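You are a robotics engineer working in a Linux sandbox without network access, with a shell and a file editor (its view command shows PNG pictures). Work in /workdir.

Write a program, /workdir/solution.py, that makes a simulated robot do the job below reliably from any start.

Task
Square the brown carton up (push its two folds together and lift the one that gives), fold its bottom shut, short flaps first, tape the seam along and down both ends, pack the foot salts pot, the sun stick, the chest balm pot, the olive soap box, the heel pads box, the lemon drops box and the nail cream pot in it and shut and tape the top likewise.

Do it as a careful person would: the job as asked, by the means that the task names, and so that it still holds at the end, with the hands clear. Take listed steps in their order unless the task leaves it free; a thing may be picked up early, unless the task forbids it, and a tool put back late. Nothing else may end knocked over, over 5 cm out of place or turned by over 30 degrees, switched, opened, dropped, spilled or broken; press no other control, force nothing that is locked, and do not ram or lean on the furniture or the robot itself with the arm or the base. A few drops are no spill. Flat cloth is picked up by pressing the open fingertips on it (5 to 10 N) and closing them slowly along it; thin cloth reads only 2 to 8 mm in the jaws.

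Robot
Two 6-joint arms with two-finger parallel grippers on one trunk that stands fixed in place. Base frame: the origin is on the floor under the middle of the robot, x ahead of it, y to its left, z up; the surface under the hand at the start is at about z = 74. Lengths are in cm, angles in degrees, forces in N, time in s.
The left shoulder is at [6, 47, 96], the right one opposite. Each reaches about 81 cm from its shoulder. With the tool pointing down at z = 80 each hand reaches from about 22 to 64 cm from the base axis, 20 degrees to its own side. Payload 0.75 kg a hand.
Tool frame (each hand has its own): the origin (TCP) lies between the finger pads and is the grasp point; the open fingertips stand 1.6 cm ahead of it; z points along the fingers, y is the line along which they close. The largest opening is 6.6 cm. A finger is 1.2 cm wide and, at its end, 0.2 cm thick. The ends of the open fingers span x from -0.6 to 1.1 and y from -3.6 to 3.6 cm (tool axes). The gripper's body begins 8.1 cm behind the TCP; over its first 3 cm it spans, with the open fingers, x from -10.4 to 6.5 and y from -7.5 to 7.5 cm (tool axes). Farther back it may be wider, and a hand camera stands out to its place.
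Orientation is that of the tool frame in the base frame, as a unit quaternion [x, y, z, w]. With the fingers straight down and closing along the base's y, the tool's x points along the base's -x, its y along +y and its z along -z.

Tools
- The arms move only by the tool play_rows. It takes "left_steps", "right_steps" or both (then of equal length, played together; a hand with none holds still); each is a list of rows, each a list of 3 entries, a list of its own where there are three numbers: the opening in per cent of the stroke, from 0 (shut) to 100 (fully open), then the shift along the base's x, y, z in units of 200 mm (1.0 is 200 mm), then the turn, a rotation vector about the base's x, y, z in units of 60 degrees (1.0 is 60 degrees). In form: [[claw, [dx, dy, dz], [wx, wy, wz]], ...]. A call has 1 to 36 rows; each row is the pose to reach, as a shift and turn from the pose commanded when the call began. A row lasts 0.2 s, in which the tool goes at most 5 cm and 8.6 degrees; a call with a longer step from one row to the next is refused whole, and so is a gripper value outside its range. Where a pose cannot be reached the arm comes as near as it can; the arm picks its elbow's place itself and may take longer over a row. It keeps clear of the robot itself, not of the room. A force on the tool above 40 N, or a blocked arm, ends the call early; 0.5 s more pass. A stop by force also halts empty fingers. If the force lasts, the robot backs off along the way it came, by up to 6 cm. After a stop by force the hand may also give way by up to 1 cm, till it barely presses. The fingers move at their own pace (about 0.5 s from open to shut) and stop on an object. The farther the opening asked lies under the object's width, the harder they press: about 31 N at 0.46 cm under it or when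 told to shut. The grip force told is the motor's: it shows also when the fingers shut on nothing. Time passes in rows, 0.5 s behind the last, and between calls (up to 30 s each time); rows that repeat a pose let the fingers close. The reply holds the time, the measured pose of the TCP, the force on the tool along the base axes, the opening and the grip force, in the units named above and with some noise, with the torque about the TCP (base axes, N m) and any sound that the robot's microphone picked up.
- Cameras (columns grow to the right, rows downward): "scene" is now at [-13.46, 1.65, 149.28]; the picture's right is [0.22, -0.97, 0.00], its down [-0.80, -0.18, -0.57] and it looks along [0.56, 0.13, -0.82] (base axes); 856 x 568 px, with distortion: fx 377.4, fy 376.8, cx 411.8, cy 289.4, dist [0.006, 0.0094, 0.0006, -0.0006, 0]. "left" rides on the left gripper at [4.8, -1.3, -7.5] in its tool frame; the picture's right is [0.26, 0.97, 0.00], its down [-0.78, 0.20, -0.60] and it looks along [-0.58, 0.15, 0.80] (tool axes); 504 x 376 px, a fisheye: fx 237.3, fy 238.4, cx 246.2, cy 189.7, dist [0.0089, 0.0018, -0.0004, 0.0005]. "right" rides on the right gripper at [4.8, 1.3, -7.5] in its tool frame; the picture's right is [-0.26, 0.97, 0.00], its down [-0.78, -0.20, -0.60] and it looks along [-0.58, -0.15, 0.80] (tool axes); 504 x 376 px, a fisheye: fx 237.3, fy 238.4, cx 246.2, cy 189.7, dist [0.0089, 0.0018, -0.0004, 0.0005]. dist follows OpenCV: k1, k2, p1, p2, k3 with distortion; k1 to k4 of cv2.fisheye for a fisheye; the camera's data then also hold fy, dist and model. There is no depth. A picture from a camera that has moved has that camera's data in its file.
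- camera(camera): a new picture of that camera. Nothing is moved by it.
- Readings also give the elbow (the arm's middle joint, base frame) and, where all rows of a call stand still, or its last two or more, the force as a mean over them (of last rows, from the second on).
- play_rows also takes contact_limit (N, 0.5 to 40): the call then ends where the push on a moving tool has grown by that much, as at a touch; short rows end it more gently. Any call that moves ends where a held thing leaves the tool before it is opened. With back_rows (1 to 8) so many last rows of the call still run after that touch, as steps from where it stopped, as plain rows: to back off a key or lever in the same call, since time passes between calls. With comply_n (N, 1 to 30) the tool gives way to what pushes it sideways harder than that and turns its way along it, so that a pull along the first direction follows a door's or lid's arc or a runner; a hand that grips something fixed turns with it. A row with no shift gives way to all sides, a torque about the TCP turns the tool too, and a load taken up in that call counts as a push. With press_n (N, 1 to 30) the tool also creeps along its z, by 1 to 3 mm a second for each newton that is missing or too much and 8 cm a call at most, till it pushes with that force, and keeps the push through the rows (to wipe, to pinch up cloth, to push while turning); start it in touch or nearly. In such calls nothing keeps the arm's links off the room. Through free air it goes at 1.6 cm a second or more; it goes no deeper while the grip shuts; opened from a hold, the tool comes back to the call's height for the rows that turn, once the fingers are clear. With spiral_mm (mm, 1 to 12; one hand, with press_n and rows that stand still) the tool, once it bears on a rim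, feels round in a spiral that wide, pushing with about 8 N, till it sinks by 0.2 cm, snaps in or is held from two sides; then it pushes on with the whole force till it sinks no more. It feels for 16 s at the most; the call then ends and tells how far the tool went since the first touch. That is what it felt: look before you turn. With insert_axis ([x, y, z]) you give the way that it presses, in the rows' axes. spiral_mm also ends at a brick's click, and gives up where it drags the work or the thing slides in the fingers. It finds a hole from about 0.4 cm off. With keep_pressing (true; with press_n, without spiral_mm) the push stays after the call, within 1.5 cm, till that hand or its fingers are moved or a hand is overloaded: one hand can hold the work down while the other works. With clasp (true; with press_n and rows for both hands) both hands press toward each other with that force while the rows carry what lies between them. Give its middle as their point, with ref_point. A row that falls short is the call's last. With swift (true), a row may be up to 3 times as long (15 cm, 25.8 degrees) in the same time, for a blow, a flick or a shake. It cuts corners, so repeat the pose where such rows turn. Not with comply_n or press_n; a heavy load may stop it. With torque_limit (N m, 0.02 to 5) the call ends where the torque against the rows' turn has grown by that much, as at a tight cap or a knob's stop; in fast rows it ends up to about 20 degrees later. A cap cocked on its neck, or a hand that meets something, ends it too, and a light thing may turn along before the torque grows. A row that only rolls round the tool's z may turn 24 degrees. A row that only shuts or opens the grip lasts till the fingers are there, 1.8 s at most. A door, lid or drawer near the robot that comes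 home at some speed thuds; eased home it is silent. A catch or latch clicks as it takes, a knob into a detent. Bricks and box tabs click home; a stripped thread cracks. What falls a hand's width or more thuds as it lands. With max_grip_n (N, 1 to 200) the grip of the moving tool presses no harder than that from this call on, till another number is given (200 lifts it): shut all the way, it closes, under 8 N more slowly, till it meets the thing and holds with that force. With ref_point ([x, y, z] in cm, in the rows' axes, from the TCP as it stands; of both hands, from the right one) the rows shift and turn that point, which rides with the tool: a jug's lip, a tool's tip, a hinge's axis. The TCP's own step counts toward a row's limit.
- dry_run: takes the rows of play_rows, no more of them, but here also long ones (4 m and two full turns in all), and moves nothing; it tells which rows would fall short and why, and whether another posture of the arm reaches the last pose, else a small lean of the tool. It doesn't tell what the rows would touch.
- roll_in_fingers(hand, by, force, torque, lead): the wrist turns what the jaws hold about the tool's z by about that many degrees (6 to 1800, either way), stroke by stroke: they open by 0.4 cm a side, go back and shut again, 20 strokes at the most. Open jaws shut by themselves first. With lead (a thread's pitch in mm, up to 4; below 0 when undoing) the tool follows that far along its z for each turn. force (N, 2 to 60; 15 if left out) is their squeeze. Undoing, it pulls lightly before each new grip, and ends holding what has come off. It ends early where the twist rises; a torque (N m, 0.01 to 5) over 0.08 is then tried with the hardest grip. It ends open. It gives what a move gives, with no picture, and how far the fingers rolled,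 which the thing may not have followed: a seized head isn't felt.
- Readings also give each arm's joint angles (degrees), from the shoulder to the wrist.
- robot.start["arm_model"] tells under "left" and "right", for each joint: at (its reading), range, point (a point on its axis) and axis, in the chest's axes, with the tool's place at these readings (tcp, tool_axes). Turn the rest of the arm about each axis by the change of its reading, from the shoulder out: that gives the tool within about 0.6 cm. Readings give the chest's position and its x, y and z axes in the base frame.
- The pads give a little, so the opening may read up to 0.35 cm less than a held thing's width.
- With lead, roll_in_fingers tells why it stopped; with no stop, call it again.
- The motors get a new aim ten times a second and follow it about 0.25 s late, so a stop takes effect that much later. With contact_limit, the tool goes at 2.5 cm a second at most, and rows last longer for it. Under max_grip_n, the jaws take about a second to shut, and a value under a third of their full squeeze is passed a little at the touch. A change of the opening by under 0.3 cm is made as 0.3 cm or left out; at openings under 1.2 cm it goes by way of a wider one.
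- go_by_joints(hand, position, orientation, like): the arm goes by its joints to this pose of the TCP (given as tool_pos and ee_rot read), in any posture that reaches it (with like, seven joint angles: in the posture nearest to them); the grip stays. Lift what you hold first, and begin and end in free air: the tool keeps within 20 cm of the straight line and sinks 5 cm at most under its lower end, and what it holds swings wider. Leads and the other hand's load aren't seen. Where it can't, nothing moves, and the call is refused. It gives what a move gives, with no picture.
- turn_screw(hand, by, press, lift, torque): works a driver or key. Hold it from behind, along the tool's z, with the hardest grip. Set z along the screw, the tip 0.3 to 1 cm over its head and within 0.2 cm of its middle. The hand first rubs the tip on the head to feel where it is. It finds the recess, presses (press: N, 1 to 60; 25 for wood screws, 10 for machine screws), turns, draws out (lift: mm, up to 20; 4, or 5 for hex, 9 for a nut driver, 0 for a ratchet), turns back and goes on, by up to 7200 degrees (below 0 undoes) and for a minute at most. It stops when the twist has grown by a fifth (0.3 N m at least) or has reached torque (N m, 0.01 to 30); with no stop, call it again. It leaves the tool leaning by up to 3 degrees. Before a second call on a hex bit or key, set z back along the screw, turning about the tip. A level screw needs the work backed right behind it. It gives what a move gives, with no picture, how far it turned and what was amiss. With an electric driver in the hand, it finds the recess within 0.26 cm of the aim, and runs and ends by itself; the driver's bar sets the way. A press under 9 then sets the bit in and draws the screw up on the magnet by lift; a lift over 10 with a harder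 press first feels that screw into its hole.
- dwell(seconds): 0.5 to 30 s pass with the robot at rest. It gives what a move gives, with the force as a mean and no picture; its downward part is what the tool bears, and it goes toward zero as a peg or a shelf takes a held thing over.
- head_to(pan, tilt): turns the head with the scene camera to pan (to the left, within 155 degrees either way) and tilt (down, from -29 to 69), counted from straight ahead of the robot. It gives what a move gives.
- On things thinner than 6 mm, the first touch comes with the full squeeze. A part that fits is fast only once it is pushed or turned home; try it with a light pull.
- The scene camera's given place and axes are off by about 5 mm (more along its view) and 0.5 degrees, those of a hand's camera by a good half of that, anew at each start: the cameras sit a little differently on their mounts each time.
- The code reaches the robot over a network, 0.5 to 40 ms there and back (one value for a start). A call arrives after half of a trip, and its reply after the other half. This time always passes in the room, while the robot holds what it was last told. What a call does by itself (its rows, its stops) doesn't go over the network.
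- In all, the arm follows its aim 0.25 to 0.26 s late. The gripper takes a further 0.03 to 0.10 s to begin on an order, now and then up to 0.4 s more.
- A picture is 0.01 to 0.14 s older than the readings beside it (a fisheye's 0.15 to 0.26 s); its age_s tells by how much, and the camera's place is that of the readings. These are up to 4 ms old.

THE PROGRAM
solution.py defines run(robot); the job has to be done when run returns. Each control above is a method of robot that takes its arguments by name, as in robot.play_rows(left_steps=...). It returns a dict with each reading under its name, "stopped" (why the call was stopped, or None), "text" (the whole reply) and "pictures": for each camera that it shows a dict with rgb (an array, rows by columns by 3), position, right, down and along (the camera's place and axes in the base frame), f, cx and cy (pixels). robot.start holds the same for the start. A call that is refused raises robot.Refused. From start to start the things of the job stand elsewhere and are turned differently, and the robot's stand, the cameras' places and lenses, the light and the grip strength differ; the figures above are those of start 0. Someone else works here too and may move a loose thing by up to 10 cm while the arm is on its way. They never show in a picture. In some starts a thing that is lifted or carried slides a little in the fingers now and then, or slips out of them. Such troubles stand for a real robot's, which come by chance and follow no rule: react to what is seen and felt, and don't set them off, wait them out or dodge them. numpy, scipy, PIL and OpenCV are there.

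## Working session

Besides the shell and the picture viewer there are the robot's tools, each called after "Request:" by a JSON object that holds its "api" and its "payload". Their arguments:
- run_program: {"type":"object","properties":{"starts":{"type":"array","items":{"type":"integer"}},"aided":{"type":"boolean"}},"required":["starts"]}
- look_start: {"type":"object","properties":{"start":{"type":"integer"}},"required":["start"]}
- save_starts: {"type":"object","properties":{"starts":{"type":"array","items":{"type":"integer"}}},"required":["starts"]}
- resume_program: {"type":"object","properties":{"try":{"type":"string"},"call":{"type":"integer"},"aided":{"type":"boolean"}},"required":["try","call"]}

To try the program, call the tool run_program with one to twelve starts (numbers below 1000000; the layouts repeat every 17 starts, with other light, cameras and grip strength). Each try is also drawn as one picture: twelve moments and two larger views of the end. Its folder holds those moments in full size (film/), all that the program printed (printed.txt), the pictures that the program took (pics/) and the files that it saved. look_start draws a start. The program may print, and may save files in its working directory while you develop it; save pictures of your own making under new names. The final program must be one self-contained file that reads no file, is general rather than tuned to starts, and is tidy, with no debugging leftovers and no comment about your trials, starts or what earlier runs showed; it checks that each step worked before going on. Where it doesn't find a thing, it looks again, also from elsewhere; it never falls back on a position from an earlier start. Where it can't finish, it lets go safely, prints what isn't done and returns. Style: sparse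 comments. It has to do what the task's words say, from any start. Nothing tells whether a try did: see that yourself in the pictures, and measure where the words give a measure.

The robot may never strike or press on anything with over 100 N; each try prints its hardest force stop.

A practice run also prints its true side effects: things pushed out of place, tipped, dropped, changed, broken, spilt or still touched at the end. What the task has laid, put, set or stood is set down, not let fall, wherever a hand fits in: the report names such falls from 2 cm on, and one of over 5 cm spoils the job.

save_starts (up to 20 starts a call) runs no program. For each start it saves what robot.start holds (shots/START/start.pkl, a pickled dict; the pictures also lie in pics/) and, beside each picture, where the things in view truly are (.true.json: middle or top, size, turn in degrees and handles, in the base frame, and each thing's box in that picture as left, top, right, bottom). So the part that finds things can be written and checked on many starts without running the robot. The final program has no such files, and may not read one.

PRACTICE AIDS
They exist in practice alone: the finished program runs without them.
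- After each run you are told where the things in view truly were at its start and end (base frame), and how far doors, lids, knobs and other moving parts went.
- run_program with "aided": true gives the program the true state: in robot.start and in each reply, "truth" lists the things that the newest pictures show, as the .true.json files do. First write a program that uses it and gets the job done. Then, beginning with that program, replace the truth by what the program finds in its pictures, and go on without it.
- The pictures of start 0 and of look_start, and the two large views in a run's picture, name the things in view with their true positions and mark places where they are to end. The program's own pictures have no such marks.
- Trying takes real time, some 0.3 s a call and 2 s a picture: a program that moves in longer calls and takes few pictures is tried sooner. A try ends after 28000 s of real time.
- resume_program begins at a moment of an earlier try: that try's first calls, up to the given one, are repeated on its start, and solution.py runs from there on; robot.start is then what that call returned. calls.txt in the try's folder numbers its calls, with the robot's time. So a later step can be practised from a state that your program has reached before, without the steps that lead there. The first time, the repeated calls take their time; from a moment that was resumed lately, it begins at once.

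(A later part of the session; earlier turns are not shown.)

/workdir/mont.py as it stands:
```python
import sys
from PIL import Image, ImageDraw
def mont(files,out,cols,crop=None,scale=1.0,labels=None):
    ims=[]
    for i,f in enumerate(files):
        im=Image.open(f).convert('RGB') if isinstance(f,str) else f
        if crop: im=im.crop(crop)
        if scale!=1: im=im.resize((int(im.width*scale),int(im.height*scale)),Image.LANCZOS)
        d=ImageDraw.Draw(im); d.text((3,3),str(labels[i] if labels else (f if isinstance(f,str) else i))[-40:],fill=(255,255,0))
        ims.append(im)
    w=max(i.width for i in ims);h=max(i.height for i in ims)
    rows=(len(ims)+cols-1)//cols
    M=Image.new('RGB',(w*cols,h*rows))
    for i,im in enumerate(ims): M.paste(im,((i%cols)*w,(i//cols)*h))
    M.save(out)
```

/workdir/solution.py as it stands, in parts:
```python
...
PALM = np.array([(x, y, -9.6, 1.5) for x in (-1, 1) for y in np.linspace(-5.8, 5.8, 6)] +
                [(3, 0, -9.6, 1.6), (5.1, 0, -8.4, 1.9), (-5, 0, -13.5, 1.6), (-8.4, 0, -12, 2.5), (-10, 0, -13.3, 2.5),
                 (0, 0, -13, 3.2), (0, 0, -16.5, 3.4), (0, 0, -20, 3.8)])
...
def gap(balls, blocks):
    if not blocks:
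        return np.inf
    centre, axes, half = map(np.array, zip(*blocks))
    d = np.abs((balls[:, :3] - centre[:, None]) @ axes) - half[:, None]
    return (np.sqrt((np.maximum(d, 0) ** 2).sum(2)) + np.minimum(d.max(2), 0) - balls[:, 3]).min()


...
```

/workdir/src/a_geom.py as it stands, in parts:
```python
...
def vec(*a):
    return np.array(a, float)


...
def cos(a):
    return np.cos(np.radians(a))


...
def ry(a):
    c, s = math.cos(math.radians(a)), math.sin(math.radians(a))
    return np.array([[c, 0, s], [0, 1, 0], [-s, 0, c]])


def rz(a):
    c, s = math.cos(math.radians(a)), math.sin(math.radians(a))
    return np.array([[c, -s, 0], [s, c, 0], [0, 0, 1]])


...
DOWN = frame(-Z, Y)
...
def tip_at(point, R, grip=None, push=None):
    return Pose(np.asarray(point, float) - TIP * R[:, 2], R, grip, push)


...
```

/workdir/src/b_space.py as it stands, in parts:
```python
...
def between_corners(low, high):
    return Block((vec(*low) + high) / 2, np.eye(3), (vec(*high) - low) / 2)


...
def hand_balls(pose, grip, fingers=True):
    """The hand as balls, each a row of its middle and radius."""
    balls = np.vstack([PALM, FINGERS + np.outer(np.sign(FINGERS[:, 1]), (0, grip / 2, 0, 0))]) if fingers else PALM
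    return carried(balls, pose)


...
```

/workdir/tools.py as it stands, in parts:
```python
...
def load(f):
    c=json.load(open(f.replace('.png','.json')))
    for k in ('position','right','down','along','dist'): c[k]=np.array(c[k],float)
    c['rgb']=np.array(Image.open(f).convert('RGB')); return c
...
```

View /workdir/v/a.png

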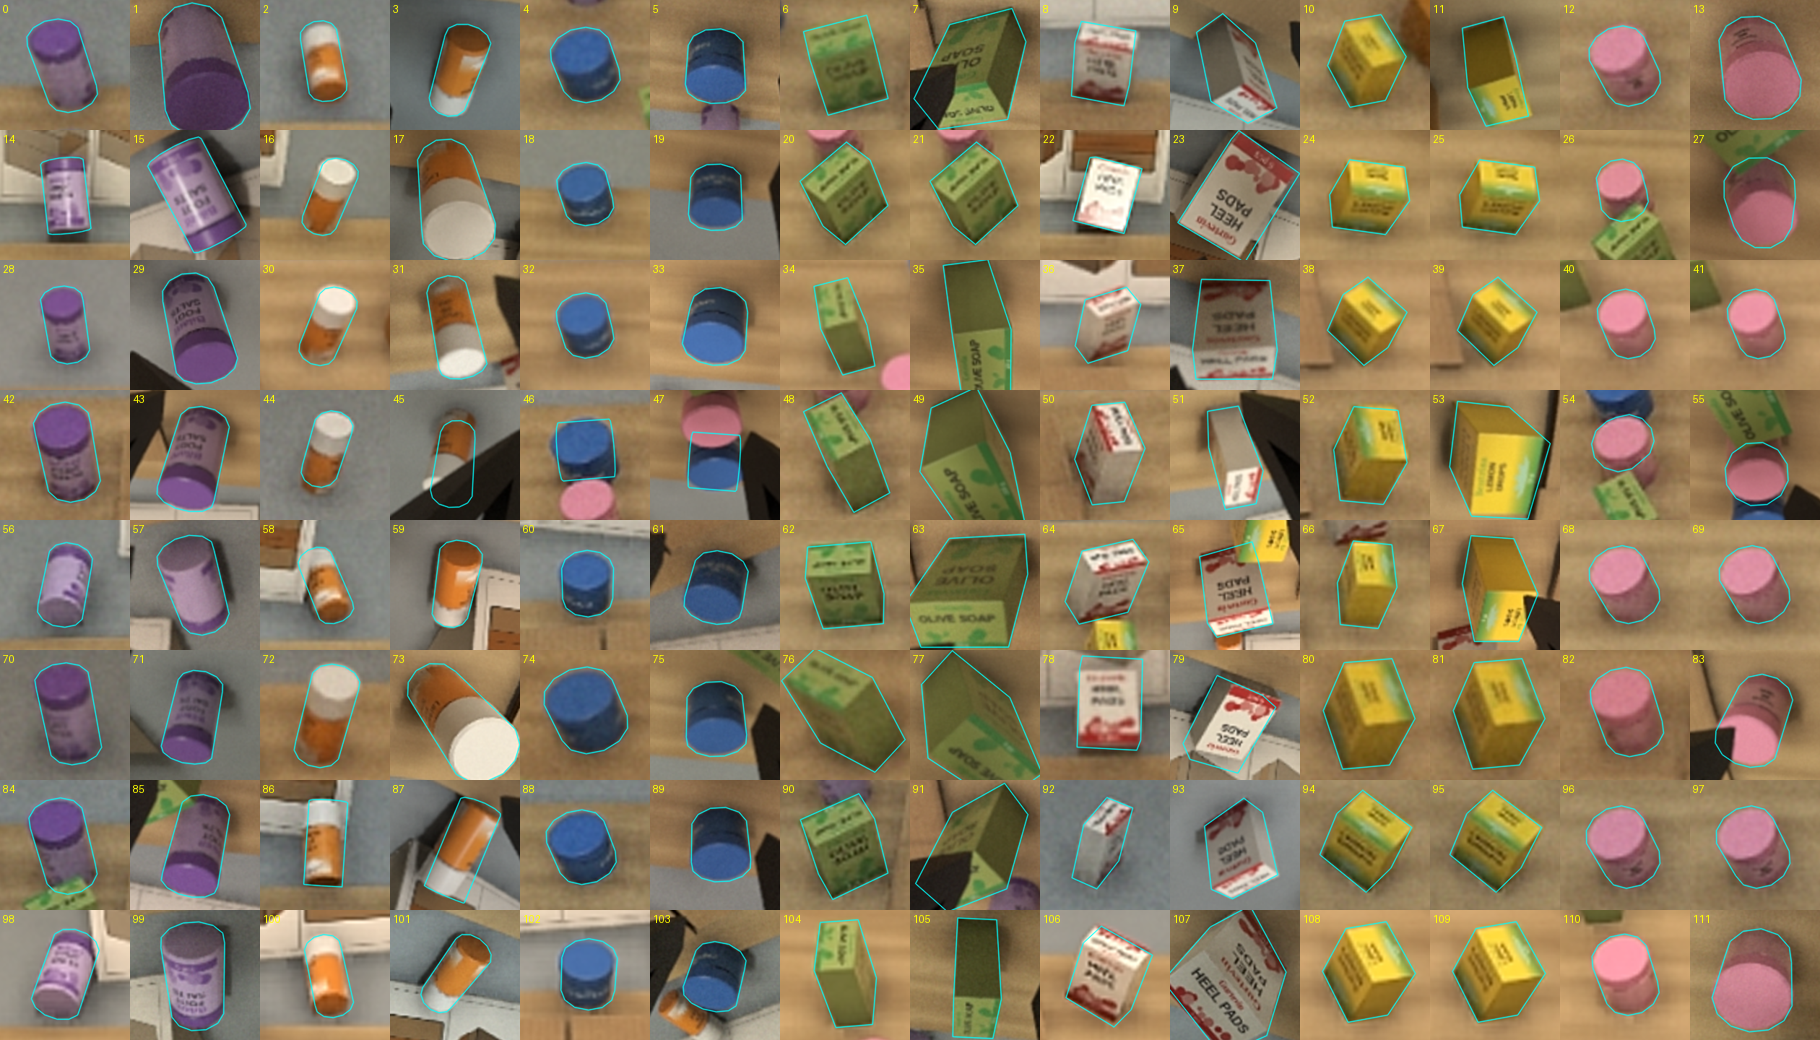

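```bash
cd /workdir && cat > c13.py <<'E'
from L import *
def walls(fl=0):
    B=[]
    for k in (1,-1):
        B.append(between_corners((-7.7,k*11.2-.25,74.9),(7.7,k*11.2+.25,92.5)))
        B.append(between_corners((k*7.7-.25,-11.2,74.9),(k*7.7+.25,11.2,92.7)))
    return B
W=walls()
for h,w in ((7.5,4.6),(7,2.8),(6,3.2),(5,4.2),(4.2,5)):
  for g in (1.3,2.2,3):
    out=''
    for u in (-4,-2,0,2,4):
        row=''
        for v in (0,2,4,6,8):
            best=(-9,)
            for az in range(0,360,15):
              for p in (0,10,20,30,40):
                for q in (0,):
                    R=rz(az)@ry(p)@DOWN; 
                    tip=vec(u,v,75.7+h-g+1*cos(p))+R[:,2]
                    c=min(gap(hand_balls(tip_at(tip,R),w+1.0)[:len(PALM)],W),gap(hand_balls(tip_at(tip,R),w+1.0),W)+.3)
                    if c>best[0]+.02: best=(c,az,p)
            row+=f' {best[0]:4.1f}/{best[1]:3d}/{best[2]:2d}'
        out+=f'  u{u:2d}'+row+'\n' if u>=0 else ''
    print(h,w,g); print(out,end='')
E
python c13.py
```

```text
7.5 4.6 1.3
  u 0  0.7/  0/20  0.7/  0/20  0.7/ 45/ 0  0.2/ 90/ 0  0.2/ 90/ 0
  u 2  1.2/  0/ 0  1.2/  0/ 0  0.0/ 30/ 0 -0.1/240/20 -0.2/255/40
  u 4  1.0/  0/ 0  1.0/  0/ 0 -0.2/  0/ 0 -0.2/240/40 -0.2/240/40
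7.5 4.6 2.2
  u 0  0.4/ 60/ 0  0.4/240/ 0  0.4/240/ 0  0.2/ 90/ 0  0.2/ 90/ 0
  u 2  0.9/  0/10  0.9/  0/10 -0.1/240/20 -0.1/240/20 -0.2/255/40
  u 4  1.0/  0/ 0  1.0/  0/ 0 -0.4/  0/ 0 -0.2/240/40 -0.2/240/40
7.5 4.6 3
  u 0  0.4/ 60/ 0  0.4/240/ 0  0.4/240/ 0  0.2/ 90/ 0  0.2/ 90/ 0
  u 2  0.4/  0/10  0.4/  0/10 -0.1/240/20 -0.1/240/20 -0.2/255/40
  u 4  0.8/  0/ 0  0.8/  0/ 0 -0.4/  0/ 0 -0.2/240/40 -0.2/240/40
7 2.8 1.3
  u 0  0.4/ 60/ 0  0.4/ 60/ 0  0.4/240/ 0  0.2/ 90/ 0  0.2/ 90/ 0
  u 2  1.2/  0/10  1.2/  0/10 -0.1/ 30/ 0 -0.1/240/20 -0.2/255/40
  u 4  1.0/  0/ 0  1.0/  0/ 0 -0.3/  0/ 0 -0.2/240/40 -0.2/240/40
7 2.8 2.2
  u 0  0.4/ 60/ 0  0.4/240/ 0  0.4/240/ 0  0.2/ 90/ 0  0.2/ 90/ 0
  u 2  0.6/  0/10  0.6/  0/10 -0.1/240/20 -0.1/240/20 -0.2/255/40
  u 4  1.0/  0/ 0  1.0/  0/ 0 -0.4/  0/ 0 -0.2/240/40 -0.2/240/40
7 2.8 3
  u 0  0.4/ 60/ 0  0.4/240/ 0  0.4/240/ 0  0.2/ 90/ 0  0.2/ 90/ 0
  u 2  0.1/  0/10  0.1/  0/10 -0.1/240/20 -0.1/240/20 -0.2/255/40
  u 4  0.6/  0/ 0  0.6/  0/ 0 -0.4/  0/ 0 -0.2/240/40 -0.2/240/40
6 3.2 1.3
  u 0  0.4/ 60/ 0  0.4/240/ 0  0.4/240/ 0  0.2/ 90/ 0  0.2/ 90/ 0
  u 2  0.5/  0/10  0.5/  0/10 -0.1/240/20 -0.1/240/20 -0.2/255/40
  u 4  0.9/  0/ 0  0.9/  0/ 0 -0.4/  0/ 0 -0.2/240/40 -0.2/240/40
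6 3.2 2.2
  u 0  0.4/ 60/ 0  0.4/240/ 0  0.4/240/ 0  0.2/ 90/ 0  0.2/ 90/ 0
  u 2  0.0/  0/10  0.0/  0/10 -0.1/240/20 -0.1/240/20 -0.2/255/40
  u 4  0.5/  0/ 0  0.5/  0/ 0 -0.4/  0/ 0 -0.2/240/40 -0.2/240/40
6 3.2 3
  u 0  0.0/ 60/ 0  0.2/270/ 0  0.2/270/10  0.1/270/20  0.1/270/30
  u 2 -0.2/  0/10 -0.2/  0/10 -0.1/240/20 -0.1/240/20 -0.2/255/40
  u 4 -0.1/  0/ 0 -0.1/  0/ 0 -0.4/  0/ 0 -0.2/240/40 -0.2/240/40
5 4.2 1.3
  u 0  0.4/ 60/ 0  0.4/240/ 0  0.4/240/ 0  0.2/ 90/ 0  0.1/270/30
  u 2 -0.0/  0/ 0 -0.0/  0/ 0 -0.1/240/20 -0.1/240/20 -0.2/255/40
  u 4  0.5/  0/ 0  0.5/  0/ 0 -0.4/  0/ 0 -0.2/240/40 -0.2/240/40
5 4.2 2.2
  u 0 -0.0/ 60/ 0  0.2/270/ 0  0.2/270/10  0.1/270/20  0.1/270/30
  u 2 -0.2/  0/10 -0.2/  0/10 -0.1/240/20 -0.1/240/20 -0.2/255/40
  u 4 -0.2/  0/ 0 -0.2/  0/ 0 -0.4/  0/ 0 -0.2/240/40 -0.2/240/40
5 4.2 3
  u 0 -0.2/ 60/ 0  0.2/270/ 0  0.2/270/10  0.1/270/20  0.1/270/30
  u 2 -0.2/  0/10 -0.2/  0/10 -0.1/240/20 -0.1/240/20 -0.2/255/40
  u 4 -0.5/  0/ 0 -0.5/  0/ 0 -0.5/  0/ 0 -0.2/240/40 -0.2/240/40
4.2 5 1.3
  u 0 -0.0/ 60/ 0  0.2/270/ 0  0.2/270/10  0.1/270/20  0.1/270/30
  u 2 -0.2/  0/10 -0.2/  0/10 -0.1/240/20 -0.1/240/20 -0.2/255/40
  u 4 -0.2/  0/ 0 -0.2/  0/ 0 -0.4/  0/ 0 -0.2/240/40 -0.2/240/40
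4.2 5 2.2
  u 0 -0.2/ 60/ 0  0.2/270/ 0  0.2/270/10  0.1/270/20  0.1/270/30
  u 2 -0.2/  0/10 -0.2/  0/10 -0.1/240/20 -0.1/240/20 -0.2/255/40
  u 4 -0.5/  0/ 0 -0.5/  0/ 0 -0.5/  0/ 0 -0.2/240/40 -0.2/240/40
4.2 5 3
  u 0 -0.2/ 60/ 0  0.2/270/ 0  0.2/270/10  0.1/270/20  0.1/270/30
  u 2 -0.2/  0/10 -0.2/  0/10 -0.1/240/20 -0.1/240/20 -0.2/255/40
  u 4 -0.6/  0/ 0 -0.6/  0/ 0 -0.6/  0/ 0 -0.2/240/40 -0.2/240/40
```

```bash
cd /workdir && cat runs/061_start3/printed.txt | cut -c1-250; echo; cat runs/031_start3/printed.txt | cut -c1-250; grep -n "def strad" -A8 lib0.py; sed -n '/^def run/,$p' runs/031_start3/solution.py; grep -n "def edgepinch" -A30 lib0.py
```

```text
294 180 ['(-0.4,-0.2,0.3)', '(0.6,0.8,1.1)'] bt=6 lt=0 rt=-0 [41.5, -6.4, 83.5] -158.0 83
296 down ['(-0.3,-0.3,0.1)', '(0.1,0.6,0.7)'] lt=0 rt=-0 [41.5, -6.7, 80.1] -160.0 90
299 free ['(0.1,0.2,-0.4)', '(0.2,-0.1,-0.1)'] bt=6 ft=0 lt=0 rt=-0 [41.5, -6.7, 80.1] -160.0 90
[38.5  0.4 84.8] [-0.35  0.94  0.  ]
STOP 306 stopped in row 1 (right hand): the force on the tool passed its limit at 44 N (t
307 in ['(0.0,0.0,0.0)', '(0.0,0.0,0.0)'] bt=14 ft=1 lt=0 rt=-0 [41.5, -6.7, 80.1] -160.0 90
309 15 ['(0.7,-0.1,1.9)', '(-2.5,1.9,-1.6)'] bt=-10 ft=-7 lt=0 rt=-0 [41.4, -6.7, 80.1] -160.0 90
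311 45 ['(-0.1,-0.2,1.3)', '(-2.7,2.4,-0.8)'] bt=-43 ft=-18 lt=0 rt=-0 [41.7, -7.4, 80.1] -157.0 90
313 rest ['(-0.2,0.1,0.3)', '(-1.2,0.4,-1.2)'] bt=-40 ft=-6 lt=0 rt=-0 [43.4, -10.8, 80.1] -156.0 90
316 90 ['(-0.6,-0.1,-0.3)', '(-2.0,1.6,-0.9)'] bt=-18 ft=-6 rt=-0 [43.7, -11.5, 80.1] -156.0 81
318 rest ['(-0.3,0.4,-0.6)', '(-0.6,0.4,-1.2)'] bt=-18 ft=-6 lt=0 rt=-0 [44.4, -12.9, 80.1] -152.0 90
321 120 ['(-0.6,-0.1,-0.0)', '(-1.7,1.7,0.6)'] ft=-6 rt=-0 [44.5, -12.9, 80.1] -152.0 90
324 rest ['(-0.5,-0.4,-0.8)', '(-1.6,1.7,-1.8)'] bt=-18 ft=-6 lt=0 rt=-0 [44.5, -12.9, 80.1] -152.0 90
326 later ['(-0.5,-0.3,-0.4)', '(-1.6,1.8,-1.0)'] bt=-18 ft=-6 lt=0 rt=-0 [44.5, -12.9, 80.1] -152.0 90
STOP 328 stopped in row 3 (right hand): the force on the tool passed its limit at 48 N (t
330 [(13, 3)] ['(-0.6,-0.4,0.1)', '(-1.7,1.6,-0.6)'] bt=-18 ft=67 lt=0 rt=-0 [44.8, -12.6, 80.1] -152.0 90
332 [(10, 5)] ['(-0.6,-0.4,-0.1)', '(-1.6,1.0,-1.3)'] bt=-18 ft=46 lt=0 rt=-0 [43.3, -9.6, 80.1] -153.0 90
334 [(8, 5.8)] ['(-0.5,-0.4,-0.1)', '(-1.6,0.8,-1.6)'] bt=-11 ft=38 lt=0 rt=-0 [42.3, -7.7, 80.1] -156.0 90
336 rest ['(-0.4,-0.5,0.0)', '(-1.7,1.2,-1.7)'] bt=-14 ft=33 lt=0 rt=-0 [42.3, -7.7, 80.1] -156.0 90
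338 [(6, 5.5)] ['(-0.4,-0.0,-0.2)', '(-1.0,0.2,-1.6)'] bt=5 ft=50 lt=0 rt=-0 [42.5, -7.6, 80.1] -159.0 90
340 rest ['(-0.4,-0.5,-0.1)', '(-1.6,1.5,-1.8)'] bt=-5 ft=33 lt=0 rt=-0 [42.5, -7.6, 80.1] -159.0 90
342 [(4.5, 4.8)] ['(0.4,0.6,-0.2)', '(0.5,-1.2,-1.6)'] bt=20 ft=55 lt=0 rt=-0 [43.8, -7.1, 80.1] -159.0 90
344 rest ['(-0.5,-0.7,-0.1)', '(-1.8,1.2,-1.8)'] bt=3 ft=33 lt=0 rt=-0 [42.3, -7.3, 80.1] -162.0 90

1(0.1,-0.5,0.8) left min (47,-6,113,82,18,43) max (52,16,128,123,22,160)
1(-0.1,0.5,0.8) right min (19,12,96,62,61,57) max (30,26,108,71,74,162)
-1(-0.1,0.5,-0.8) left min (47,-6,113,82,18,-137) max (52,16,128,123,22,-20)
-1(0.1,-0.5,-0.8) right min (19,12,96,62,61,-123) max (30,26,108,71,74,-18)
[(4.5, -2, 4.5, 0, 6.6)] t224.2 l:d(0.0,-0.2,1.8) F(1,-3,7) o6.6 r:d(-0.3,0.1,1.5) F(2,0,8) o6.6 | a=87 lb=106 rb=112 C[32.7, -4.1, 87.5] y-74.0 t90
[(4.5, -2, 4.5, 55, 6.6)] t227.4 l:d(-0.6,-0.2,2.0) F(-2,4,10) o6.6 r:d(-0.3,0.5,2.0) F(-2,1,11) o6.5 | a=87 fb=27 lb=96 rb=99 C[31.4, -4.4, 87.4] y-74.0 t90
[(4.5, -2, 4.5, 95, 6.6)] t229.9 l:d(-0.2,-0.0,1.5) F(-3,4,9) o6.5 r:d(-0.1,0.3,1.7) F(-6,-2,10) o6.5 | a=87 fb=53 lb=96 rb=100 C[31.4, -4.4, 87.5] y-74.0 t90
[(4.5, -2, 4.5, 95, 2.8)] t231.7 l:d(0.2,-0.0,1.6) F(3,-5,6) o2.7 r:d(-0.2,1.0,2.8) F(2,3,14) o4.0 | a=89 fb=68 lb=96 rb=95 C[30.6, -5.2, 87.6] y-72.0 t90
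[(-3, 3, 4.5, 95, 5)] t235.0 l:d(0.0,-0.2,0.2) F(7,-7,-3) o5.0 r:d(-0.1,0.1,-0.5) F(6,3,-3) o4.9 | a=92 fb=33 lb=82 rb=88 C[34.0, -10.7, 87.5] y-76.0 t90
167:def strad(c,n,h,i,up,s,rho,w,far=0,sig=26):
168-    m=np.cross(n,Z)*(-1 if far else 1); f=-1 if far else 1
169-    k=SIDE[h]; g=math.radians(sig); p=math.radians(rho)
170-    z=-k*n*math.cos(g)-Z*math.sin(g); u=-k*n*math.sin(g)+Z*math.cos(g)
171-    e=-m*math.cos(p)+u*math.sin(p); R=frame(z,k*e*f)
172-    return (tcp(c+k*(11.2-i)*n-(7.5-s)*m+up*Z+e*(w/2+.1),R),R,min(100,w/.066))
173-def holdpose(c,n,i,up,w,sig=24):
174-    g=math.radians(sig); R=frame(-n*math.cos(g)-Z*math.sin(g),-np.cross(n,Z))
175-    return (tcp(c+(11.2-i)*n+up*Z,R),R,min(100,w/.066))
def run(robot):
    b=Bot(robot); b.pic('scene'); b.grip={'left':45,'right':45}
    c,n=tbox(b); m=np.cross(n,Z)
    def hand(h,i,up,s,rho,w,sig=32,sg=1):
        k=SIDE[h]; g=math.radians(sig); p=math.radians(rho)
        z=-k*n*math.cos(g)-Z*math.sin(g); u=-k*n*math.sin(g)+Z*math.cos(g)
        e=-m*math.cos(p)+u*math.sin(p); R=frame(z,k*e*sg)
        return (tcp(c+k*(11.2-i)*n-(7.5-s)*m+up*Z+e*(w/2+.1),R),R,min(100,w/.066))
    ph1=[(-2,7,4.5,0,6.6),(2,6,4.5,0,6.6),(4.5,3.5,4.5,0,6.6),(4.8,1,4.5,0,6.6),(4.5,-2,4.5,0,6.6)]
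    ph2=[(4.5,-2,4.5,r,6.6) for r in (15,30,45,55)]
    ph3=[(4.5,-2,4.5,r,6.6) for r in (65,75,85,95)]
    ph4=[(4.5,-2,4.5,95,w) for w in (5.5,4.5,3.5,2.8)]
    for sg in (1,-1):
        for h in SIDE: chk(h,[hand(h,*a,sg=sg) for a in ph1+ph2+ph3],str(sg)+fm(hand(h,*ph1[0],sg=sg)[1][:,0]))
    best=max((1,-1),key=lambda sg:min(margin(ik(h,*hand(h,*a,sg=sg)[:2])) for h in SIDE for a in ph1+ph2+ph3))
    b.go(**{h:jway(b,h,hand(h,*ph1[0],sg=best)) for h in SIDE},v=4)
    for ph in (ph1,ph2,ph3,ph4,[(4.5,0,4.5,95,5),(-3,3,4.5,95,5)]):
        b.go(**{h:[hand(h,*a,sg=best) for a in ph] for h in SIDE},v=1,w=6,hold=2); b.pic('scene'); say(b,ph[-1])
176:def edgepinch(c,n,h,far,th,g,i=3.2,r=5.8,sig=20):
177-    k=SIDE[h]; f=1 if far else -1; m=np.cross(n,Z); t=math.radians(th); s=math.radians(sig)
178-    a=Z*math.cos(t)-f*m*math.sin(t); z=-k*n*math.cos(s)-a*math.sin(s); R=frame(z,np.cross(z,a))
179-    return (tcp(c+.4*Z+7.7*f*m+r*a+k*(11.2-i)*n,R),R,g)
180-def flat(c,n,h,i,q,up,w,sig=24):
181-    k=SIDE[h]; g=math.radians(sig); m=np.cross(n,Z); R=frame(-k*n*math.cos(g)-Z*math.sin(g),-k*m)
182-    return (tcp(c+k*(11.2-i)*n+q*m+up*Z,R),R,min(100,w/.066))
183-def guntrue(b,sg=1):
184-    t=truth(b)['red tape gun']; p,R=b.pose('right'); h=A(*t['handles'][0]); d=unit(A(*t['centre'])-h)
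185-    w=unit(np.cross(d,R[:,1]*sg)); u=rot(w,-10.2)@d; G=np.column_stack([u,np.cross(w,u),w])
186-    return h+23.5*u-3.3*G[:,1],G
187-def ikn(h,p,R,q0):
188-    best=None
189-    for f in (0,1):
190-        q=ik(h,p,R,f)
191-        if q is None or margin(q)<=0: continue
192-        d=np.abs(q-q0).max()+(100 if margin(q)<10 else 0)
193-        if best is None or d<best[0]: best=(d,q)
194-    assert best,(h,p,ik(h,p,R))
195-    return best[1]
196-def jway(b,h,*poses,step=5):
197-    q=ikn(h,*b.cmd[h],joints(b,h)); out=[]
198-    for p,R,g in poses:
199-        q1=ikn(h,p,R,q); m=max(1,math.ceil(np.abs(q1-q).max()/step))
200-        out+=[(*fk(h,q+(q1-q)*i/m)[:2],g) for i in range(1,m+1)]; q=q1
201-    return out
202-def diag(c,n,s,q,up,az=50,sig=19):
203-    m=np.cross(n,Z); a=math.radians(az); g=math.radians(sig); d=-n*math.cos(a)-m*math.sin(a)
204-    R=frame(d*math.cos(g)-Z*math.sin(g),np.cross(d,Z))
205-    return (tcp(c+s*n+q*m+up*Z,R),R,0)
```

```bash
cd /workdir && ls runs/031_start3 runs/031_start3/pics runs/061_start3; python -c "
import json
for t in json.load(open('shots/3/pics/000_scene.true.json'))['things']: print({k:v for k,v in t.items() if k!='box'})"
```

```text
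runs/031_start3:
calls.txt
film
film.png
log.pkl
pics
printed.txt
solution.py

runs/031_start3/pics:
139_scene.json
139_scene.png
140_scene.json
140_scene.png
143_scene.json
143_scene.png
145_scene.json
145_scene.png
147_scene.json
147_scene.png
149_scene.json
149_scene.png
151_scene.json
151_scene.png

runs/061_start3:
calls.txt
ck_opened.pkl
ck_restored.pkl
ck_turned.pkl
film
film.png
pics
printed.txt
shots.pkl
solution.py
{'name': 'foot salts pot', 'centre': [63.8, 16.5, 77.7], 'size': [4.6, 4.6, 7.5], 'yaw': -75.0, 'tilt': 0, 'foot_top_z': [74.0, 81.5]}
{'name': 'brown carton inside', 'top': [36.1, 1.3, 82.7], 'size': [20.8, 13.8], 'yaw': -88.0}
{'name': 'sun stick', 'centre': [45.9, -31.3, 78.8], 'size': [3.6, 3.6, 7.8], 'yaw': -70.0, 'tilt': 0, 'foot_top_z': [74.9, 82.7]}
{'name': 'chest balm pot', 'centre': [45.6, 22.1, 77.0], 'size': [5.0, 5.0, 4.2], 'yaw': -33.0, 'tilt': 0, 'foot_top_z': [74.9, 79.1]}
{'name': 'olive soap box', 'centre': [37.2, 29.0, 78.6], 'size': [5.0, 3.0, 7.5], 'yaw': -160.0, 'tilt': 0, 'foot_top_z': [74.9, 82.4]}
{'name': 'heel pads box', 'centre': [58.2, -21.8, 78.4], 'size': [5.0, 2.8, 7.0], 'yaw': 118.0, 'tilt': 0, 'foot_top_z': [74.9, 81.9]}
{'name': 'lemon drops box', 'centre': [31.8, -27.7, 77.9], 'size': [4.5, 3.2, 6.0], 'yaw': 34.0, 'tilt': 0, 'foot_top_z': [74.9, 80.9]}
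{'name': 'nail cream pot', 'centre': [31.4, 22.3, 77.4], 'size': [4.2, 4.2, 5.0], 'yaw': 12.0, 'tilt': 0, 'foot_top_z': [74.9, 79.9]}
{'name': 'brown carton back bottom flap', 'centre': [32.2, -13.8, 76.0], 'handles': [[29.3, -17.5, 76.0]], 'moves': 'turns', 'axis': [0.03, -1.0, 0.0], 'pivot': [36.0, -13.7, 76.0], 'now': 0.0, 'shut_open': [90.0, 0.0]}
{'name': 'brown carton back wall', 'centre': [41.1, -13.5, 76.0], 'moves': 'turns', 'axis': [-1.0, -0.03, 0.0], 'pivot': [41.4, -24.5, 75.8], 'now': 178.0, 'shut_open': [90.0, 0.0]}
{'name': 'packing board', 'centre': [40.8, -6.1, 74.4], 'size': [94.0, 34.0, 0.9], 'yaw': -88.0, 'tilt': 0, 'foot_top_z': [74.0, 74.9]}
{'name': 'brown carton front bottom flap', 'centre': [31.7, 1.2, 75.1], 'handles': [[28.6, 4.6, 75.1]], 'moves': 'turns', 'axis': [-0.03, 1.0, 0.0], 'pivot': [35.5, 1.3, 75.1], 'now': 0.0, 'shut_open': [90.0, 0.0]}
{'name': 'brown carton back top flap', 'centre': [50.0, -13.3, 76.0], 'handles': [[52.9, -13.2, 76.0]], 'moves': 'turns', 'axis': [-0.03, 1.0, 0.0], 'pivot': [46.1, -13.4, 76.0], 'now': 0.0, 'shut_open': [90.0, 0.0]}
{'name': 'brown carton left bottom flap', 'centre': [32.0, 4.7, 75.7], 'handles': [[29.1, 2.2, 75.8]], 'moves': 'turns', 'axis': [0.03, -1.0, 0.03], 'pivot': [35.8, 4.8, 75.7], 'now': 0.0, 'shut_open': [90.0, 0.0]}
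{'name': 'brown carton left wall', 'centre': [40.5, 4.9, 75.7], 'moves': 'turns', 'axis': [-1.0, -0.03, 0.0], 'pivot': [40.7, -2.5, 75.8], 'now': 2.0, 'shut_open': [90.0, 0.0]}
{'name': 'brown carton front top flap', 'centre': [49.5, 1.7, 75.1], 'handles': [[52.5, 1.8, 75.1]], 'moves': 'turns', 'axis': [0.03, -1.0, 0.0], 'pivot': [45.7, 1.6, 75.1], 'now': 0.0, 'shut_open': [90.0, 0.0]}
```

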